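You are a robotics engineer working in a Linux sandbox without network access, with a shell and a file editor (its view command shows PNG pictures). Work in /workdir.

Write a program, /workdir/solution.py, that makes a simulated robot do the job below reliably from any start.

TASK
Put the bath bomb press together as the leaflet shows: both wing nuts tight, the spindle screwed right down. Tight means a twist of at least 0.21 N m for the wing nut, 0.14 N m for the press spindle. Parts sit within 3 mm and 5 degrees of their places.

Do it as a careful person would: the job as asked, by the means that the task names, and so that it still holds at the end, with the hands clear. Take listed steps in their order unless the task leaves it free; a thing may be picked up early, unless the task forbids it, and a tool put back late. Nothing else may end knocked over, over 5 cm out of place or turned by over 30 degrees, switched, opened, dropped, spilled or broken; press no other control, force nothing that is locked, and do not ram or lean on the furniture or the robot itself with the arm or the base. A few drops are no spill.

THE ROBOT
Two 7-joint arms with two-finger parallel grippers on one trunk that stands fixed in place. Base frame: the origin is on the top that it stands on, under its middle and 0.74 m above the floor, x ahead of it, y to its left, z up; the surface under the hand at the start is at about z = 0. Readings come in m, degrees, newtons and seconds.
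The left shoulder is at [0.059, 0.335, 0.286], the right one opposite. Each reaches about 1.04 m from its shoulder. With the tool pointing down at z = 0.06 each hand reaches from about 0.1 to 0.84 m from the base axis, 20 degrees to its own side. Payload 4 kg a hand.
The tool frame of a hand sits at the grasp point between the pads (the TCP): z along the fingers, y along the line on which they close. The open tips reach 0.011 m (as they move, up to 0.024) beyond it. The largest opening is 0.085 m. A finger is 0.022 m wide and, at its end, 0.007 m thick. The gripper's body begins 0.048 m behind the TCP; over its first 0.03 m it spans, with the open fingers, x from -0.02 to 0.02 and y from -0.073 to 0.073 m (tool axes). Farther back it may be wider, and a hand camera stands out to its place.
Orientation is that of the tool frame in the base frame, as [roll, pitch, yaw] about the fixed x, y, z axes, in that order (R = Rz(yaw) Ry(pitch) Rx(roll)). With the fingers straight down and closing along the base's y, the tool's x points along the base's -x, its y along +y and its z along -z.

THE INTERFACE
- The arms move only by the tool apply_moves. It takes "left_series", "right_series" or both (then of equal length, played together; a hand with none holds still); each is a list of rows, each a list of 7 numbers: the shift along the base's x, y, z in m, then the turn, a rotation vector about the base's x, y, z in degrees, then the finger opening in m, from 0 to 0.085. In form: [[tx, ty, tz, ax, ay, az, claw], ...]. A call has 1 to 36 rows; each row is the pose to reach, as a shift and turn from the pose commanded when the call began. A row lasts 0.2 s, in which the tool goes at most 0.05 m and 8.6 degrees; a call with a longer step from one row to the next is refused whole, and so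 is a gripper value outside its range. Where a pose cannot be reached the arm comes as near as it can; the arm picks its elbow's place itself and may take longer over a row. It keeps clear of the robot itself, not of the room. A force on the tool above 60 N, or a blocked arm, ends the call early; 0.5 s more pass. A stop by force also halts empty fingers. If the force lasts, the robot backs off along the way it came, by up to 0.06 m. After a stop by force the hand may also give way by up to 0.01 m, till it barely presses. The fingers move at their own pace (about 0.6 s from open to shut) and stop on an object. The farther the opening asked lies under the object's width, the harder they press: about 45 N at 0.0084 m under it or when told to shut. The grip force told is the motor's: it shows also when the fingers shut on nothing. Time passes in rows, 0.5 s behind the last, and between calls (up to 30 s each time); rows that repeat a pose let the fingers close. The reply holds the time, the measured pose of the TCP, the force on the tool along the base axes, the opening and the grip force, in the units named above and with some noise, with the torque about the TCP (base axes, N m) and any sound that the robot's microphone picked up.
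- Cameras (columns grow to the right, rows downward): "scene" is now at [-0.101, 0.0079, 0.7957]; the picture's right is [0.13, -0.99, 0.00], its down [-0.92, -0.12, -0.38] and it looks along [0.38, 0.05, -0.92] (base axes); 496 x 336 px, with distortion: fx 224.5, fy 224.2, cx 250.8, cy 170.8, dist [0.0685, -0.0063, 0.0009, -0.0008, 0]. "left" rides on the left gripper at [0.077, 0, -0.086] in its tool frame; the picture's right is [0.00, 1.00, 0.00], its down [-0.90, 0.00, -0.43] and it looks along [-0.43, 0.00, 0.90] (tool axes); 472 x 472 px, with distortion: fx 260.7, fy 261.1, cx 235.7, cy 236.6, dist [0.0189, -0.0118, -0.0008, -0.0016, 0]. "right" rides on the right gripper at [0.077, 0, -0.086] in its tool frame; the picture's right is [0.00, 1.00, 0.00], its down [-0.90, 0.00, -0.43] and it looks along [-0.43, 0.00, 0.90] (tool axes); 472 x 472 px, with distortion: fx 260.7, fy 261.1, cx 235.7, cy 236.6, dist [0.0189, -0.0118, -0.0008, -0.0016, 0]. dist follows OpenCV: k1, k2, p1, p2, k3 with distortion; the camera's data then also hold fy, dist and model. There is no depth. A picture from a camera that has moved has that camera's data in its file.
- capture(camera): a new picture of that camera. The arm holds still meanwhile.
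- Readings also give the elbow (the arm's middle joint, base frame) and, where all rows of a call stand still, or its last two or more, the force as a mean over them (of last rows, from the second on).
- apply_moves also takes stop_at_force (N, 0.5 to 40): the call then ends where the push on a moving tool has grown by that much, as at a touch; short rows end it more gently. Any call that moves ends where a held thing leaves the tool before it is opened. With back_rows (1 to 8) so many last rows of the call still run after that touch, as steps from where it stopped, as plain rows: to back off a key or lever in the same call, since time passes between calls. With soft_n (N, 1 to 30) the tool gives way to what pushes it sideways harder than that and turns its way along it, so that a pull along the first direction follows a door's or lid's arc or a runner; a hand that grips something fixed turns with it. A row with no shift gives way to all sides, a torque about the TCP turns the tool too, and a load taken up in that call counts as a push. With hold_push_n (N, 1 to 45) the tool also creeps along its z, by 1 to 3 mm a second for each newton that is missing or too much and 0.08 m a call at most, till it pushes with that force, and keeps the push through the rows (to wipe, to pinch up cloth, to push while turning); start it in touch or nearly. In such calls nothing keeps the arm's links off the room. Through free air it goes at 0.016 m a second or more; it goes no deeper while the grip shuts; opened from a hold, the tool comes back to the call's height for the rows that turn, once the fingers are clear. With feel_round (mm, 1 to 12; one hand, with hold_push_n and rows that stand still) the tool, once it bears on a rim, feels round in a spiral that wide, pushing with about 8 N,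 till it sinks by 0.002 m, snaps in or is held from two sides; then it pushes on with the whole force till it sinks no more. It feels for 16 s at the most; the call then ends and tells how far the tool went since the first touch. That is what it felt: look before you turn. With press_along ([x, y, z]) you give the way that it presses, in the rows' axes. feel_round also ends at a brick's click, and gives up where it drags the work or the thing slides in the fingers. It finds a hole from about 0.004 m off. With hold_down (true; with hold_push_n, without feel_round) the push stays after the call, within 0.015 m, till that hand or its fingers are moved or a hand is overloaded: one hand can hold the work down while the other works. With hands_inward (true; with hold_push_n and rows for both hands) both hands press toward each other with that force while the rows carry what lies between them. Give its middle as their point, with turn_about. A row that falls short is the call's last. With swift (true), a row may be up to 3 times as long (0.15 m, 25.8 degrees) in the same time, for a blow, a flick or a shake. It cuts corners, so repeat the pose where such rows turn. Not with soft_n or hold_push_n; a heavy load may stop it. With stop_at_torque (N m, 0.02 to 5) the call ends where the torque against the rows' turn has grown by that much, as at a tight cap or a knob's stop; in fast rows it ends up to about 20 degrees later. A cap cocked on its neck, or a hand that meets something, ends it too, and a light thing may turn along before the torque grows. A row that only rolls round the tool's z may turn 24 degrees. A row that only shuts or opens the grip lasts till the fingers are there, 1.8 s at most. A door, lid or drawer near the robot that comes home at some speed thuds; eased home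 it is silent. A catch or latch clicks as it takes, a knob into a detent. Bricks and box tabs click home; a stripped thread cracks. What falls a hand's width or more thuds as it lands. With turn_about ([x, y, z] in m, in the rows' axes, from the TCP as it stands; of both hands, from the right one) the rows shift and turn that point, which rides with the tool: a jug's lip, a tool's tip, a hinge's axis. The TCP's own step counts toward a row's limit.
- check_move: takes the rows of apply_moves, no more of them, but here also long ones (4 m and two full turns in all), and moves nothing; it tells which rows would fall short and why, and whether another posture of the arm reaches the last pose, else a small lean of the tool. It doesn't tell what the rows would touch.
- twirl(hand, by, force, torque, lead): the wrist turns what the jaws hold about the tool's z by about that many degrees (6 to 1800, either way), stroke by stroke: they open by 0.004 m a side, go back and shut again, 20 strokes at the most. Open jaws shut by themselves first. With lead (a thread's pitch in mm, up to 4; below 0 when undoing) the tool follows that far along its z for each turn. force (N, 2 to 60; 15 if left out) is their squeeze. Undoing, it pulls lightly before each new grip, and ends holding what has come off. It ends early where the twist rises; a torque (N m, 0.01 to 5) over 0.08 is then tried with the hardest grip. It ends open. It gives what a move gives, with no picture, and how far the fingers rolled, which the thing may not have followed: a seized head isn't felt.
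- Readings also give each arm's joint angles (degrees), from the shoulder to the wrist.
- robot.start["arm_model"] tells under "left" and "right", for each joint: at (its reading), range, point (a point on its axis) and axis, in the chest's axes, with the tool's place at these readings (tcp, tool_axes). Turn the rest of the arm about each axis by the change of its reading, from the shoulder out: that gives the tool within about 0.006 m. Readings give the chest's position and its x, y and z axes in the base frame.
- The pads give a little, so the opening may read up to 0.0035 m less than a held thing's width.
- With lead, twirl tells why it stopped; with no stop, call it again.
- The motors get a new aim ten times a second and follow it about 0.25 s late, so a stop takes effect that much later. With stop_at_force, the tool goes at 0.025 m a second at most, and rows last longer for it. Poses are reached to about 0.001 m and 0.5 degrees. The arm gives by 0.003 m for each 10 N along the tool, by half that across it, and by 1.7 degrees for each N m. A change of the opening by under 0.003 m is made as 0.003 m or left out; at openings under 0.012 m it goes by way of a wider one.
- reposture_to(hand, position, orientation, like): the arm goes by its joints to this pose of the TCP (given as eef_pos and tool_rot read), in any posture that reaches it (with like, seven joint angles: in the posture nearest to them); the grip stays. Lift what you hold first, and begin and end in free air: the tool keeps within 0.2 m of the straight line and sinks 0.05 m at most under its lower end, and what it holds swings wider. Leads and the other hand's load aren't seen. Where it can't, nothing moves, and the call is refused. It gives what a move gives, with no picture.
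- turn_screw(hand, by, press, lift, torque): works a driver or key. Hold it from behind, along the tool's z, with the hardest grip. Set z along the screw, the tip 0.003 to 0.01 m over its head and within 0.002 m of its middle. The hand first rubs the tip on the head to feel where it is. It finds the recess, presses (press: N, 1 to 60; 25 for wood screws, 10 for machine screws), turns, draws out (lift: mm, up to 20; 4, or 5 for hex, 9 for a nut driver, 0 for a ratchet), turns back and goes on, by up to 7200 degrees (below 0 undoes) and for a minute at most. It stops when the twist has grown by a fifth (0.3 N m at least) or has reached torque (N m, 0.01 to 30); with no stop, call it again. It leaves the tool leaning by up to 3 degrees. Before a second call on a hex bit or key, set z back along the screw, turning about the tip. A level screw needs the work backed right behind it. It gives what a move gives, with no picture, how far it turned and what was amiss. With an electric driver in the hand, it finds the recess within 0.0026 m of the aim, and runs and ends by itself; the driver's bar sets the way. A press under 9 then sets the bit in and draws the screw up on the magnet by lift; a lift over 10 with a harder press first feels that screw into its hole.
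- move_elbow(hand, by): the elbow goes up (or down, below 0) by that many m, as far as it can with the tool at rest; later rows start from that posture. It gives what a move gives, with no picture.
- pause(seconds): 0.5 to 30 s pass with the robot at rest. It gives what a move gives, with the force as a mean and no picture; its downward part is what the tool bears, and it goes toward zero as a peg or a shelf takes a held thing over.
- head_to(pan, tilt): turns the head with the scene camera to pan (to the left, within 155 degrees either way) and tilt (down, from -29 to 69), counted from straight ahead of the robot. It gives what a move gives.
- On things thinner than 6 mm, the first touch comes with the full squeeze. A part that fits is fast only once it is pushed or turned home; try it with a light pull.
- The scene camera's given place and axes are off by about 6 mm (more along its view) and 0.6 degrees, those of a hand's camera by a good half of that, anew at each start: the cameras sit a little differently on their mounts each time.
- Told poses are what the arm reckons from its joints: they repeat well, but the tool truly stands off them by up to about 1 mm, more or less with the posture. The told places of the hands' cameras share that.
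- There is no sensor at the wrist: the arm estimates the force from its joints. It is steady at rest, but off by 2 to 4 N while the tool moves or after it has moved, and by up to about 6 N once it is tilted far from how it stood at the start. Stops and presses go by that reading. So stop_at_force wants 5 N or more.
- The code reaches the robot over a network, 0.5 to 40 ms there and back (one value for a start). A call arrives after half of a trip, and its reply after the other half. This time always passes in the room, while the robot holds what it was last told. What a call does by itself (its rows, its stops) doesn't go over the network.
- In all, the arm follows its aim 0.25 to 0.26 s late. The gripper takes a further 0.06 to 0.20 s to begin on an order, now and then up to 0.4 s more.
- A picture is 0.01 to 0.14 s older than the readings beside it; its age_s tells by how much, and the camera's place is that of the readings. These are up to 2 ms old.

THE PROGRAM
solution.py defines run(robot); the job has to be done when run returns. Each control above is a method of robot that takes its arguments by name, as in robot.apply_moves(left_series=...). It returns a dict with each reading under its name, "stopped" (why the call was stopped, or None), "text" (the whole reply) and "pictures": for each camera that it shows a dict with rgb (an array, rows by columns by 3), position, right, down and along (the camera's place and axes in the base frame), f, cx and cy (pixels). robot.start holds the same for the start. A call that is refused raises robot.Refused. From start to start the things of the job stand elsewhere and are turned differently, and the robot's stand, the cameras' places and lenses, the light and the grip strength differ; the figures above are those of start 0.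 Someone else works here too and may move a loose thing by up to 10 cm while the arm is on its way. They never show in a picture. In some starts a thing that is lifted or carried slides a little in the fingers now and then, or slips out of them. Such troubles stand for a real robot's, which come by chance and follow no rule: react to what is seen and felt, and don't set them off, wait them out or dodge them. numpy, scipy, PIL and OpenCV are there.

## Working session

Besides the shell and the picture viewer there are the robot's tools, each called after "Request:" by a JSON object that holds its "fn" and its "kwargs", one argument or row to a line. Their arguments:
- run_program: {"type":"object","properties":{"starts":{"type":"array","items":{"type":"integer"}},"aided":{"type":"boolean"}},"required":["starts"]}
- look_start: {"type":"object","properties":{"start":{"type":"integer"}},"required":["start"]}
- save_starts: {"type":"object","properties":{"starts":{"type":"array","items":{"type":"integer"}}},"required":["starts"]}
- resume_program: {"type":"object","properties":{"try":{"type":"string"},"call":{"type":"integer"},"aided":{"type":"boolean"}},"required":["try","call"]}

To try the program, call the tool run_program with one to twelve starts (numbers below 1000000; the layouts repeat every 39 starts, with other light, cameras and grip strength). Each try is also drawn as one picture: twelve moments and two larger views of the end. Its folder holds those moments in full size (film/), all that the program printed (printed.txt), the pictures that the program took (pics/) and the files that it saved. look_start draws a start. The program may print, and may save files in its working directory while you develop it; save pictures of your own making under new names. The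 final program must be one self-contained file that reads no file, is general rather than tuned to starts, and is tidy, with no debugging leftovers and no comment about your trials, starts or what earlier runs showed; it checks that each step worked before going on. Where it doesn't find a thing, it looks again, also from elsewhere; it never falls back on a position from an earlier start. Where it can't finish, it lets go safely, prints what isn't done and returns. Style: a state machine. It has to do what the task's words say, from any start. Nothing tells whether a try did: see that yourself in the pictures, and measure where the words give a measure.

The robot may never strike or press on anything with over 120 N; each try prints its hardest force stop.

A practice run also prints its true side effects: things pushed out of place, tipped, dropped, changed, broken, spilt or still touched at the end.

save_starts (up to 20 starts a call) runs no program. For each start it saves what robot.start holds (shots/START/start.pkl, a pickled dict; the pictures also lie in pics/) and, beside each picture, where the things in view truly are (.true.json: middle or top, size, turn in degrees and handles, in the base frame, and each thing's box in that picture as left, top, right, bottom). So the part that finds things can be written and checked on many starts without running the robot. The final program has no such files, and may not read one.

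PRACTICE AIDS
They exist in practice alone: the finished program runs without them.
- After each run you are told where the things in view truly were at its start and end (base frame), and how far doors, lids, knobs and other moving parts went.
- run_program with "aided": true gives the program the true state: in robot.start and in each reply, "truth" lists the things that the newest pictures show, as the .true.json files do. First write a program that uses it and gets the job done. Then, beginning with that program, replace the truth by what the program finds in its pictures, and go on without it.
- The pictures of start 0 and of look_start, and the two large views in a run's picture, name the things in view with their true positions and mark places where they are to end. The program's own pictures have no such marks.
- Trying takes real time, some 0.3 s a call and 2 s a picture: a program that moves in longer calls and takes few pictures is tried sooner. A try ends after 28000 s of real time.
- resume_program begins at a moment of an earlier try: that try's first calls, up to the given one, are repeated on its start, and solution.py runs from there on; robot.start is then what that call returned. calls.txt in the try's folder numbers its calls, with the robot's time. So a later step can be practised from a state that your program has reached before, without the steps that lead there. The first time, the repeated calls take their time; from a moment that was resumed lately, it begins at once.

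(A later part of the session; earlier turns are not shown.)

Request:
{"fn": "run_program", "kwargs": {
  "starts": [2,19,3,4,7,10,16,18],
  "aided": true
}}

```text
start 2: the program ran to its end; ended at 1393 s after 810 calls; force stops 0; side effects: none; picture: runs/025_start2/film.png
truly, at the start (base frame, m): press base middle [0.248, 0.138, 0.085], turned 2.0 degrees; riser ring middle [0.24, 0.306, 0.012], turned 105.0 degrees; lower die middle [0.405, 0.523, 0.024], turned 129.0 degrees; mould sleeve middle [0.444, 0.312, 0.035], turned 137.0 degrees; upper die middle [0.273, 0.406, 0.032], turned -78.0 degrees; press platen middle [0.208, -0.075, 0.024], turned -104.0 degrees; cross bar middle [0.271, -0.091, 0.029], turned -104.0 degrees; return spring middle [0.364, 0.426, 0.059], turned -78.0 degrees; press spindle middle [0.453, -0.141, 0.021], turned -2.0 degrees; wing nut middle [0.384, -0.038, 0.007], turned 107.0 degrees; wing nut middle [0.332, -0.086, 0.017], turned -104.0 degrees; bar and nut board middle [0.266, -0.09, 0.021], turned -104.0 degrees; leaflet middle [0.623, 0.117, 0.133], turned -90.0 degrees; die and spring board middle [0.32, 0.416, 0.018], turned -78.0 degrees
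truly, at the end (base frame, m): press base middle [0.249, 0.138, 0.085], turned 2.0 degrees; riser ring middle [0.249, 0.138, 0.023], turned 28.0 degrees; mould sleeve middle [0.249, 0.138, 0.061], turned 167.0 degrees; upper die middle [0.249, 0.138, 0.092], turned -129.0 degrees; press platen middle [0.249, 0.138, 0.122], turned -178.0 degrees; cross bar middle [0.249, 0.138, 0.151], turned -178.0 degrees; return spring middle [0.179, 0.136, 0.067], turned -83.0 degrees; return spring middle [0.318, 0.141, 0.067], turned 8.0 degrees; press spindle middle [0.249, 0.138, 0.165], turned -117.0 degrees; wing nut middle [0.318, 0.141, 0.166], turned 165.0 degrees; wing nut middle [0.179, 0.135, 0.166], turned -76.0 degrees; die and spring board middle [0.32, 0.416, 0.018], turned -78.0 degrees

start 19: the program ran to its end; ended at 854 s after 558 calls; force stops 0; side effects: none; picture: runs/025_start19/film.png
truly, at the start (base frame, m): press base middle [0.31, -0.027, 0.085], turned -40.0 degrees; riser ring middle [0.316, 0.181, 0.015], turned -73.0 degrees; lower die middle [0.286, 0.353, 0.027], turned -40.0 degrees; mould sleeve middle [0.431, 0.227, 0.039], turned 30.0 degrees; upper die middle [0.267, 0.255, 0.032], turned 145.0 degrees; press platen middle [0.182, -0.315, 0.024], turned -77.0 degrees; cross bar middle [0.246, -0.301, 0.029], turned -77.0 degrees; return spring middle [0.381, 0.285, 0.059], turned -73.0 degrees; return spring middle [0.359, 0.357, 0.059], turned -73.0 degrees; press spindle middle [0.352, -0.365, 0.028], turned -34.0 degrees; wing nut middle [0.325, -0.238, 0.007], turned -102.0 degrees; wing nut middle [0.393, -0.199, 0.007], turned 142.0 degrees; leaflet middle [0.602, -0.068, 0.133], turned -85.0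 degrees; bar and nut board middle [0.241, -0.302, 0.021], turned -77.0 degrees; die and spring board middle [0.338, 0.272, 0.018], turned -73.0 degrees
truly, at the end (base frame, m): press base middle [0.388, -0.042, 0.085], turned -78.0 degrees; riser ring middle [0.388, -0.042, 0.023], turned -111.0 degrees; mould sleeve middle [0.389, -0.042, 0.061], turned -106.0 degrees; upper die middle [0.39, -0.043, 0.092], turned 102.0 degrees; press platen middle [0.389, -0.041, 0.122], turned 101.0 degrees; cross bar middle [0.246, -0.301, 0.029], turned -77.0 degrees; return spring middle [0.403, -0.111, 0.067], turned -138.0 degrees; return spring middle [0.375, 0.027, 0.067], turned -106.0 degrees; press spindle middle [0.352, -0.365, 0.028], turned -34.0 degrees; wing nut middle [0.325, -0.238, 0.007], turned -102.0 degrees; wing nut middle [0.393, -0.199, 0.007], turned 142.0 degrees; bar and nut board middle [0.241, -0.302, 0.021], turned -77.0 degrees; die and spring board middle [0.338, 0.272, 0.018], turned -73.0 degrees

start 3: the program ran to its end; ended at 1332 s after 760 calls; force stops 0; side effects: none; picture: runs/025_start3/film.png
truly, at the start (base frame, m): press base middle [0.26, 0.131, 0.085], turned -165.0 degrees; riser ring middle [0.316, 0.334, 0.015], turned 18.0 degrees; lower die middle [0.244, 0.489, 0.027], turned 69.0 degrees; mould sleeve middle [0.418, 0.352, 0.035], turned 166.0 degrees; upper die middle [0.314, 0.421, 0.032], turned -2.0 degrees; press platen middle [0.266, -0.113, 0.024], turned -94.0 degrees; cross bar middle [0.331, -0.117, 0.029], turned -94.0 degrees; return spring middle [0.362, 0.405, 0.059], turned -103.0 degrees; return spring middle [0.379, 0.478, 0.059], turned -103.0 degrees; press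 spindle middle [0.348, -0.256, 0.015], turned 89.0 degrees; wing nut middle [0.39, 0.011, 0.007], turned -86.0 degrees; wing nut middle [0.388, -0.07, 0.015], turned -19.0 degrees; leaflet middle [0.635, 0.205, 0.133], turned -90.0 degrees; die and spring board middle [0.318, 0.415, 0.018], turned -103.0 degrees; bar and nut board middle [0.326, -0.117, 0.021], turned -94.0 degrees
truly, at the end (base frame, m): press base middle [0.261, 0.131, 0.085], turned -165.0 degrees; riser ring middle [0.261, 0.131, 0.023], turned 27.0 degrees; mould sleeve middle [0.26, 0.132, 0.061], turned 150.0 degrees; upper die middle [0.26, 0.133, 0.092], turned 2.0 degrees; press platen middle [0.261, 0.131, 0.122], turned -165.0 degrees; cross bar middle [0.26, 0.131, 0.151], turned -165.0 degrees; return spring middle [0.194, 0.112, 0.067], turned -98.0 degrees; return spring middle [0.329, 0.15, 0.067], turned -112.0 degrees; press spindle middle [0.26, 0.131, 0.165], turned -45.0 degrees; wing nut middle [0.193, 0.112, 0.166], turned 144.0 degrees; wing nut middle [0.328, 0.15, 0.166], turned -165.0 degrees; die and spring board middle [0.318, 0.415, 0.018], turned -103.0 degrees

start 4: the program ran to its end; ended at 389 s after 355 calls; force stops 0; side effects: none; picture: runs/025_start4/film.png
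truly, at the start (base frame, m): press base middle [0.265, -0.039, 0.085], turned 165.0 degrees; riser ring middle [0.256, 0.187, 0.015], turned -149.0 degrees; lower die middle [0.343, 0.267, 0.027], turned -107.0 degrees; mould sleeve middle [0.434, 0.146, 0.036], turned -137.0 degrees; upper die middle [0.246, 0.277, 0.028], turned -79.0 degrees; press platen middle [0.199, -0.29, 0.024], turned -102.0 degrees; cross bar middle [0.262, -0.303, 0.029], turned -102.0 degrees; return spring middle [0.395, 0.252, 0.059], turned -99.0 degrees; return spring middle [0.406, 0.326, 0.059], turned -99.0 degrees; press spindle middle [0.442, -0.262, 0.021], turned -17.0 degrees; wing nut middle [0.327, -0.235, 0.014], turned 85.0 degrees; wing nut middle [0.342, -0.288, 0.015], turned 74.0 degrees; leaflet middle [0.591, -0.054, 0.133], turned -90.0 degrees; bar and nut board middle [0.257, -0.302, 0.021], turned -102.0 degrees; die and spring board middle [0.35, 0.259, 0.018], turned -99.0 degrees
truly, at the end (base frame, m): press base middle [0.265, -0.039, 0.085], turned 165.0 degrees; riser ring middle [0.266, -0.039, 0.023], turned -176.0 degrees; mould sleeve middle [0.265, -0.039, 0.061], turned 167.0 degrees; upper die middle [0.265, -0.039, 0.092], turned -82.0 degrees; press platen middle [0.199, -0.29, 0.024], turned -102.0 degrees; cross bar middle [0.262, -0.303, 0.029], turned -102.0 degrees; return spring middle [0.395, 0.252, 0.059], turned -99.0 degrees; return spring middle [0.52, 0.307, 0.051], turned -87.0 degrees; press spindle middle [0.442, -0.262, 0.021], turned -17.0 degrees; wing nut middle [0.327, -0.235, 0.014], turned 85.0 degrees; wing nut middle [0.342, -0.288, 0.015], turned 74.0 degrees; bar and nut board middle [0.257, -0.302, 0.021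], turned -102.0 degrees; die and spring board middle [0.35, 0.259, 0.018], turned -99.0 degrees

start 7: the program ran to its end; ended at 916 s after 649 calls; force stops 0; side effects: none; picture: runs/025_start7/film.png
truly, at the start (base frame, m): press base middle [0.29, -0.072, 0.085], turned 71.0 degrees; riser ring middle [0.193, 0.107, 0.015], turned -24.0 degrees; lower die middle [0.383, 0.241, 0.023], turned 78.0 degrees; mould sleeve middle [0.187, 0.231, 0.039], turned -156.0 degrees; upper die middle [0.303, 0.313, 0.028], turned 74.0 degrees; press platen middle [0.197, -0.35, 0.024], turned -91.0 degrees; cross bar middle [0.262, -0.351, 0.029], turned -91.0 degrees; return spring middle [0.321, 0.174, 0.059], turned -89.0 degrees; return spring middle [0.321, 0.249, 0.059], turned -89.0 degrees; press spindle middle [0.415, -0.433, 0.021], turned -82.0 degrees; wing nut middle [0.387, -0.245, 0.007], turned 141.0 degrees; wing nut middle [0.308, -0.359, 0.015], turned -96.0 degrees; leaflet middle [0.548, -0.143, 0.133], turned -97.0 degrees; bar and nut board middle [0.257, -0.351, 0.021], turned -91.0 degrees; die and spring board middle [0.276, 0.173, 0.018], turned -89.0 degrees
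truly, at the end (base frame, m): press base middle [0.29, -0.072, 0.085], turned 71.0 degrees; riser ring middle [0.29, -0.072, 0.023], turned 22.0 degrees; mould sleeve middle [0.29, -0.071, 0.061], turned 152.0 degrees; upper die middle [0.289, -0.071, 0.092], turned 133.0 degrees; press platen middle [0.149, -0.369, 0.008], turned -91.0 degrees; cross bar middle [0.262, -0.351, 0.029], turned -91.0 degrees; return spring middle [0.268, -0.138, 0.067], turned -72.0 degrees; return spring middle [0.312, -0.006, 0.067], turned -89.0 degrees; press spindle middle [0.415, -0.433, 0.021], turned -82.0 degrees; wing nut middle [0.387, -0.245, 0.007], turned 141.0 degrees; wing nut middle [0.308, -0.356, 0.014], turned -96.0 degrees; bar and nut board middle [0.257, -0.351, 0.021], turned -91.0 degrees

start 10: the program ran to its end; ended at 1354 s after 759 calls; force stops 0; side effects: none; picture: runs/025_start10/film.png
truly, at the start (base frame, m): press base middle [0.151, 0.16, 0.085], turned -88.0 degrees; riser ring middle [0.167, 0.335, 0.013], turned 175.0 degrees; mould sleeve middle [0.307, 0.339, 0.039], turned -130.0 degrees; upper die middle [0.226, 0.461, 0.032], turned -89.0 degrees; press platen middle [0.16, -0.091, 0.024], turned -111.0 degrees; cross bar middle [0.221, -0.114, 0.029], turned -111.0 degrees; return spring middle [0.322, 0.433, 0.059], turned -97.0 degrees; return spring middle [0.331, 0.507, 0.059], turned -97.0 degrees; press spindle middle [0.296, -0.202, 0.015], turned 175.0 degrees; wing nut middle [0.315, -0.036, 0.014], turned 12.0 degrees; wing nut middle [0.282, -0.117, 0.017], turned -111.0 degrees; bar and nut board middle [0.216, -0.113, 0.021], turned -111.0 degrees; leaflet middle [0.525, 0.174, 0.133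], turned -91.0 degrees; die and spring board middle [0.277, 0.438, 0.018], turned -97.0 degrees
truly, at the end (base frame, m): press base middle [0.169, 0.139, 0.085], turned -89.0 degrees; riser ring middle [0.168, 0.139, 0.023], turned -27.0 degrees; mould sleeve middle [0.168, 0.139, 0.061], turned 158.0 degrees; upper die middle [0.168, 0.139, 0.092], turned 100.0 degrees; press platen middle [0.169, 0.138, 0.122], turned -89.0 degrees; cross bar middle [0.168, 0.139, 0.151], turned -89.0 degrees; return spring middle [0.17, 0.069, 0.067], turned -104.0 degrees; return spring middle [0.168, 0.208, 0.067], turned -121.0 degrees; press spindle middle [0.168, 0.139, 0.165], turned 92.0 degrees; wing nut middle [0.167, 0.209, 0.166], turned -33.0 degrees; wing nut middle [0.17, 0.069, 0.166], turned -166.0 degrees; die and spring board middle [0.277, 0.438, 0.018], turned -97.0 degrees

start 16: the program ran to its end; ended at 1202 s after 687 calls; force stops 0; side effects: none; picture: runs/025_start16/film.png
truly, at the start (base frame, m): press base middle [0.271, -0.017, 0.085], turned -39.0 degrees; riser ring middle [0.209, 0.16, 0.015], turned -88.0 degrees; lower die middle [0.207, 0.35, 0.027], turned 173.0 degrees; mould sleeve middle [0.341, 0.174, 0.039], turned 40.0 degrees; upper die middle [0.206, 0.24, 0.032], turned -88.0 degrees; press platen middle [0.192, -0.313, 0.024], turned -87.0 degrees; cross bar middle [0.257, -0.31, 0.029], turned -87.0 degrees; return spring middle [0.299, 0.243, 0.059], turned -88.0 degrees; return spring middle [0.296, 0.318, 0.059], turned -88.0 degrees; press spindle middle [0.345, -0.35, 0.021], turned 69.0 degrees; wing nut middle [0.31, -0.221, 0.017], turned -87.0 degrees; wing nut middle [0.314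, -0.286, 0.017], turned -87.0 degrees; leaflet middle [0.532, -0.063, 0.133], turned -91.0 degrees; bar and nut board middle [0.252, -0.31, 0.021], turned -87.0 degrees
truly, at the end (base frame, m): press base middle [0.271, -0.017, 0.085], turned -39.0 degrees; riser ring middle [0.27, -0.017, 0.023], turned -92.0 degrees; mould sleeve middle [0.269, -0.016, 0.061], turned -41.0 degrees; upper die middle [0.269, -0.015, 0.092], turned -85.0 degrees; press platen middle [0.271, -0.016, 0.122], turned -39.0 degrees; cross bar middle [0.27, -0.016, 0.151], turned -39.0 degrees; return spring middle [0.216, 0.027, 0.067], turned -97.0 degrees; return spring middle [0.325, -0.061, 0.067], turned -102.0 degrees; press spindle middle [0.27, -0.016, 0.165], turned -129.0 degrees; wing nut middle [0.216, 0.027, 0.166], turned -48.0 degrees; wing nut middle [0.325, -0.06, 0.166], turned -28.0 degrees; bar and nut board middle [0.252, -0.31, 0.021], turned -87.0 degrees; die and spring board middle [0.254, 0.241, 0.018], turned -88.0 degrees

start 18: the program ran to its end; ended at 1250 s after 720 calls; force stops 0; side effects: none; picture: runs/025_start18/film.png
truly, at the start (base frame, m): press base middle [0.216, 0.138, 0.085], turned -105.0 degrees; riser ring middle [0.23, 0.314, 0.015], turned -94.0 degrees; lower die middle [0.283, 0.509, 0.027], turned -104.0 degrees; mould sleeve middle [0.361, 0.251, 0.035], turned 81.0 degrees; upper die middle [0.396, 0.466, 0.028], turned -90.0 degrees; press platen middle [0.182, -0.107, 0.024], turned -90.0 degrees; cross bar middle [0.247, -0.108, 0.029], turned -90.0 degrees; return spring middle [0.328, 0.387, 0.059], turned -94.0 degrees; return spring middle [0.333, 0.462, 0.059], turned -94.0 degrees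; press spindle middle [0.276, -0.26, 0.016], turned 136.0 degrees; wing nut middle [0.32, -0.017, 0.015], turned -106.0 degrees; wing nut middle [0.338, -0.105, 0.009], turned -32.0 degrees; leaflet middle [0.526, 0.159, 0.133], turned -86.0 degrees; bar and nut board middle [0.242, -0.108, 0.021], turned -90.0 degrees; die and spring board middle [0.283, 0.39, 0.018], turned -94.0 degrees
truly, at the end (base frame, m): press base middle [0.216, 0.138, 0.085], turned -105.0 degrees; riser ring middle [0.216, 0.138, 0.023], turned -42.0 degrees; mould sleeve middle [0.217, 0.137, 0.061], turned 24.0 degrees; upper die middle [0.217, 0.137, 0.092], turned -53.0 degrees; press platen middle [0.216, 0.137, 0.122], turned -105.0 degrees; cross bar middle [0.216, 0.137, 0.151], turned 74.0 degrees; return spring middle [0.198, 0.069, 0.067], turned -100.0 degrees; return spring middle [0.234, 0.205, 0.067], turned -131.0 degrees; press spindle middle [0.216, 0.137, 0.165], turned -105.0 degrees; wing nut middle [0.234, 0.205, 0.166], turned -83.0 degrees; wing nut middle [0.198, 0.07, 0.166], turned 116.0 degrees; die and spring board middle [0.283, 0.39, 0.018], turned -94.0 degrees
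```

```bash
cd /workdir; python3 dev/show.py 025_start19 4 7 | cut -c1-800; python3 dev/show.py 025_start4 4 5 | cut -c1-600;  python3 dev/show.py 025_start7 6 7 | cut -c1-500
```

```text
== 025_start19

4 LOC spring [162 t245] seen 0.84 e[0.0 0.1 -0.] t0.0/0 plan left cost 5.1 w 20 lean 0 yaw 86 to base True |appr170 seen 0.37 e[0.5 -0.9 -0.0] t0.0/0 |gras173 gripped 19.2 35.8 |carr178 held 0.67 e[-0.1 0.8 -2.3] t0.7/1 held 0.74 base 0.76 |inse184 inserted 0.0 [-0.3 -0.3] [1.2 0.1 -0.2] |rele191 |veri193 base 0.78 seen 0.79 e[0.4 0.2 0.8] t0.3/0 |adva199
5 LOC spring [199 t292] seen 0.88 e[-0.1 -0.3 0.0] t0.0/0 plan left cost 5.6 w 20 lean 0 yaw -86 to base True |appr205 seen 0.48 e[-0.0 0.1 0.0] t0.0/0 |gras208 gripped 19.2 33.4 |carr213 held 0.88 held 0.68 base 0.67 |inse219 inserted 0.3 [-0.6 1.2] [-4. 0.9 0.1] |rele224 |veri226 base 0.75 seen 0.57 e[-0.0 0.3 0.3] t0.3/0 |adva233
6 LOC platen [233 t336] seen 0.76 e[1.1 0.2 -0.0] t0.0/0 |nudg241
6 LOC platen [250 t363] seen 0.78 e[0.8 -0.0 -0.] t0.0/0
6 LOC platen [258 t373] seen 0.74 e[0.9 0.0 -0.0] t0.0/0 |nudg264
6 LOC platen [273 t396] seen 0.53 e[0.9 -1.9 -0.] t0.0/0 |nudg282
6 LOC platen [291 t426] seen 0.83 e[0.4 0.4 -0.] t0.0/0 |nudg299
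6 LOC platen [308 t454] seen 0.48 e[2.4 -11.8 -0.0] t0.0/0 |nudg316
6 LOC platen [327 t483] seen 0.42 e[2.9 -13.2 -0.0] t0.0/0 |nudg335
6 LOC platen [348 t514] seen 0.35 e[5.2 -26.0 -0.0] t0.0/0 |nudg356 SETBACK the hand met something beside the platen |reco363
6 SUR platen [364 t539]
6 LOC platen [404 t583] seen 0.80 e[0.2 0.5 0.0] t0.0/0 |nudg410
6 LOC platen [419 t626] seen 0.74 e[0.8 0.1 -0.] t0.0/0 |nudg427
6 LOC platen [436 t653] seen 0.27 e[-1.8 10.4 2.] t0.0/10 seen 0.36 e[4.4 -20.4 -3.3] t9.9/10 plan right cost 11.5 w 40 lean 32 yaw -80 to base True |appr452 seen 0.38 e[3.6 -20.2 -3.4] t9.9/10 |gras458 gripped 40.0 37.3 |carr463 held 0.29 e[19.2 8.8 -0.2] t0.4/1 held 0.29 e[16.2 -13.2 -0.2] t0.2/1 base 0.79 |inse469 inserted 3.3 [1.9 -0.4] [2.8 -4.3 8.9] stop 476 row 2: it sank and bears again, or is held from two sides felt [6.6 -2.0 -1.7] SETBACK the platen did not go home |reco477 |carr477 held 0.14 e[15.0 6.5 -20.1] t21.2/34 SETBACK the platen does not lie in the fingers as it should |reco480 |carr480 held 0.14 e[15.6 6.9 -21.1] t21.3/34 SETBACK the platen does not lie in the fingers as it should |reco483 |carr483 held 0.28 e[6.5 18.0 -10.3] t29.9/28 |inse486 inserted -5.1 [-0.1 -1.1]
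6 LOC platen [490 t740] seen 0.32 e[7.5 15.7 4.5] t8.5/0 seen 0.52 e[0.4 0.5 0.0] t0.0/0 plan right cost 4.6 w 40 lean 0 yaw -110 to base True |appr505 seen 0.71 e[-0.1 -0.1 0.1] t0.0/0 |gras511 gripped 40.0 37.4 |carr516 held 0.64 held 0.67 base 0.02 SETBACK the base is not where it was |reco522
6 SUR platen [522 t793] |carr546 held 0.74 held 0.74 base 0.69 |inse552 inserted 0.8 [0.1 0.8] [-1.7 -4.2 6.8] |rele554 |fini556 Not done (the base is not where it was): platen, cross bar, wing nut, wing nut, spindle
== 025_start4

4 LOC spring [172 t245] seen 0.90 e[-0.2 0.8 -0.0] t0.0/0 plan left cost 4.9 w 20 lean 0 yaw 80 to base True |appr181 seen 0.44 e[-0.3 -0.9 -0.0] t0.0/0 |gras184 gripped 19.5 21.3 |carr189 CHECK 190 (row 16: joint 1 at its end ; short by 0.0 m and 5.0 degrees; another posture of the arm reaches the last CHECK 191 (row 17: joint 1 at its end ; short by 0.0 m and 4.0 degrees; another posture of the arm reaches the last p CHECK 192 (row 19: joint 1 at its end ; short by 0.0 m and 5.0 degrees; another posture of the arm reaches the last CHECK 193 (row 21: joint 1 at its end ; short by 0.0 m and 6.
4 LOC spring [218 t282] seen 0.89 e[-0.7 0.2 0.] t0.0/0 plan left cost 5.4 w 20 lean 0 yaw -30 to base True |appr226 seen 0.55 e[-0.9 0.6 -0.] t0.0/0 |gras229 gripped 19.5 21.0 |carr234 CHECK 235 (row 13: joint 1 at its end ; short by 0.0 m and 2.0 degrees; another posture of the arm reaches the last CHECK 236 (row 15: joint 1 at its end ; short by 0.0 m and 1.0 degrees; another posture of the arm reaches the last p CHECK 237 (row 16: joint 1 at its end ; short by 0.0 m and 0.0 degrees; another posture of the arm reaches the last CHECK 238 (row 18: joint 1 at its end ; short by 0.0 m and 1.0 d
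4 LOC spring [263 t321] seen 0.93 e[-0.4 0.0 0.] t0.0/0 plan left cost 5.5 w 20 lean 0 yaw -110 to base True |appr271 seen 0.42 e[0.9 1.6 -0.0] t0.0/0 |gras274 gripped 19.2 20.4 |carr279 CHECK 280 (row 13: joint 1 at its end ; short by 0.0 m and 2.0 degrees; another posture of the arm reaches the last CHECK 281 (row 15: joint 1 at its end ; short by 0.0 m and 2.0 degrees; another posture of the arm reaches the last CHECK 282 (row 16: joint 1 at its end ; short by 0.0 m and 1.0 degrees; another posture of the arm reaches the last CHECK 283 (row 18: joint 1 at its end ; short by 0.0 m and 1.0 de
4 LOC spring [308 t354] seen 0.87 e[-0.0 0.4 0.] t0.0/0 plan left cost 5.4 w 20 lean 0 yaw -30 to base True |appr316 seen 0.55 e[-0.4 0.8 0.] t0.0/0 |gras319 gripped 19.5 18.6 |carr324 CHECK 325 (row 13: joint 1 at its end ; short by 0.0 m and 2.0 degrees; another posture of the arm reaches the last CHECK 326 (row 14: joint 1 at its end ; short by 0.0 m and 1.0 degrees; another posture of the arm reaches the last CHECK 327 (row 16: joint 1 at its end ; short by 0.0 m and 1.0 degrees; another posture of the arm reaches the last CHECK 328 (row 18: joint 1 at its end ; short by 0.0 m and 1.0 degr
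== 025_start7

6 LOC platen [240 t356] seen 0.75 e[-0.2 0.2 -0.0] t0.0/0 |nudg248
6 LOC platen [257 t388] seen 0.71 e[0.0 0.0 0.] t0.0/0 |nudg265
6 LOC platen [274 t416] seen 0.63 e[1.1 -0.2 0.1] t12.1/12
6 LOC platen [282 t425] seen 0.62 e[1.1 -0.2 0.2] t12.1/12 |nudg288 SETBACK there is no way to take the platen |reco288
6 SUR platen [289 t432]
6 LOC platen [329 t471] seen 0.69 e[0.0 0.5 0.0] t11.3/12 |nudg336 SETBACK there is no way to take the platen |reco336
6 SUR platen [337 t502]
6 LOC platen [377 t540] seen 0.71 e[0.2 0.0 0.0] t11.8/12 |nudg384 SETBACK there is no way to take the platen |reco384
6 SUR platen [385 t566]
6 LOC platen [419 t601] seen 0.66 e[-0.0 0.6 0.2] t11.3/12 |nudg425 SETBACK there is no way to take the platen |reco425
6 SUR platen [426 t626]
6 LOC platen [466 t665] seen 0.69 e[-0.0 0.4 0.0] t11.4/12 |nudg472 SETBACK there is no way to take the platen |reco472
6 SUR platen [473 t696]
6 LOC platen [513 t735] seen 0.71 e[-0.0 -0.0 -0.] t11.7/12 |nudg520 SETBACK there is no way to take the platen |reco520
6 SUR platen [521 t762]
6 LOC platen [555 t796] seen 0.70 e[0.0 0.1 0.2] t11.7/12 |nudg561 SETBACK there is no way to take the platen |reco561
6 SUR platen [562 t821]
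6 LOC platen [602 t860] seen 0.72 e[0.1 0.4 -0.0] t11.4/12 |nudg608 SETBACK there is no way to take the platen |reco608
6 SUR platen [609 t880] |fini649 Not done (there is no way to take the platen): platen, cross bar, wing nut, wing nut, spindle
```

```bash
cd /workdir && wc -l src/*.py && ls dev && ls runs | tail -20
```

```text
    12 src/00_head.py
   206 src/10_geometry.py
    97 src/20_hand.py
   304 src/30_vision.py
    47 src/32_mount.py
    90 src/34_search.py
    88 src/40_things.py
    77 src/45_parts.py
   262 src/50_arm.py
   222 src/60_scene.py
   370 src/70_plans.py
   530 src/80_job.py
  2305 total
auto.py
build.py
c.py
devtools.py
e1.py
e10.py
e11.py
e12.py
e13.py
e2.py
e3.py
e4.py
e5.py
e6.py
e7.py
e8.py
e9.py
ed.py
fingerS.pkl
fingers.py
h1.py
h2.py
h3.py
h4.py
heldset.py
load.py
looks.py
m.py
montage.py
pk.py
relook.py
resurvey.py
runlib.py
sf.py
show.py
slides.py
src_021
t.py
tfall.py
tplan.py
tq.py
tr.py
tsurvey.py
v10.py
v4.py
xlib.py
021_start1
021_start10
021_start16
021_start2
022_start2
023_start1
024_start0
024_start1
024_start13
024_start19
024_start2
024_start5
025_start10
025_start16
025_start18
025_start19
025_start2
025_start3
025_start4
025_start7
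```

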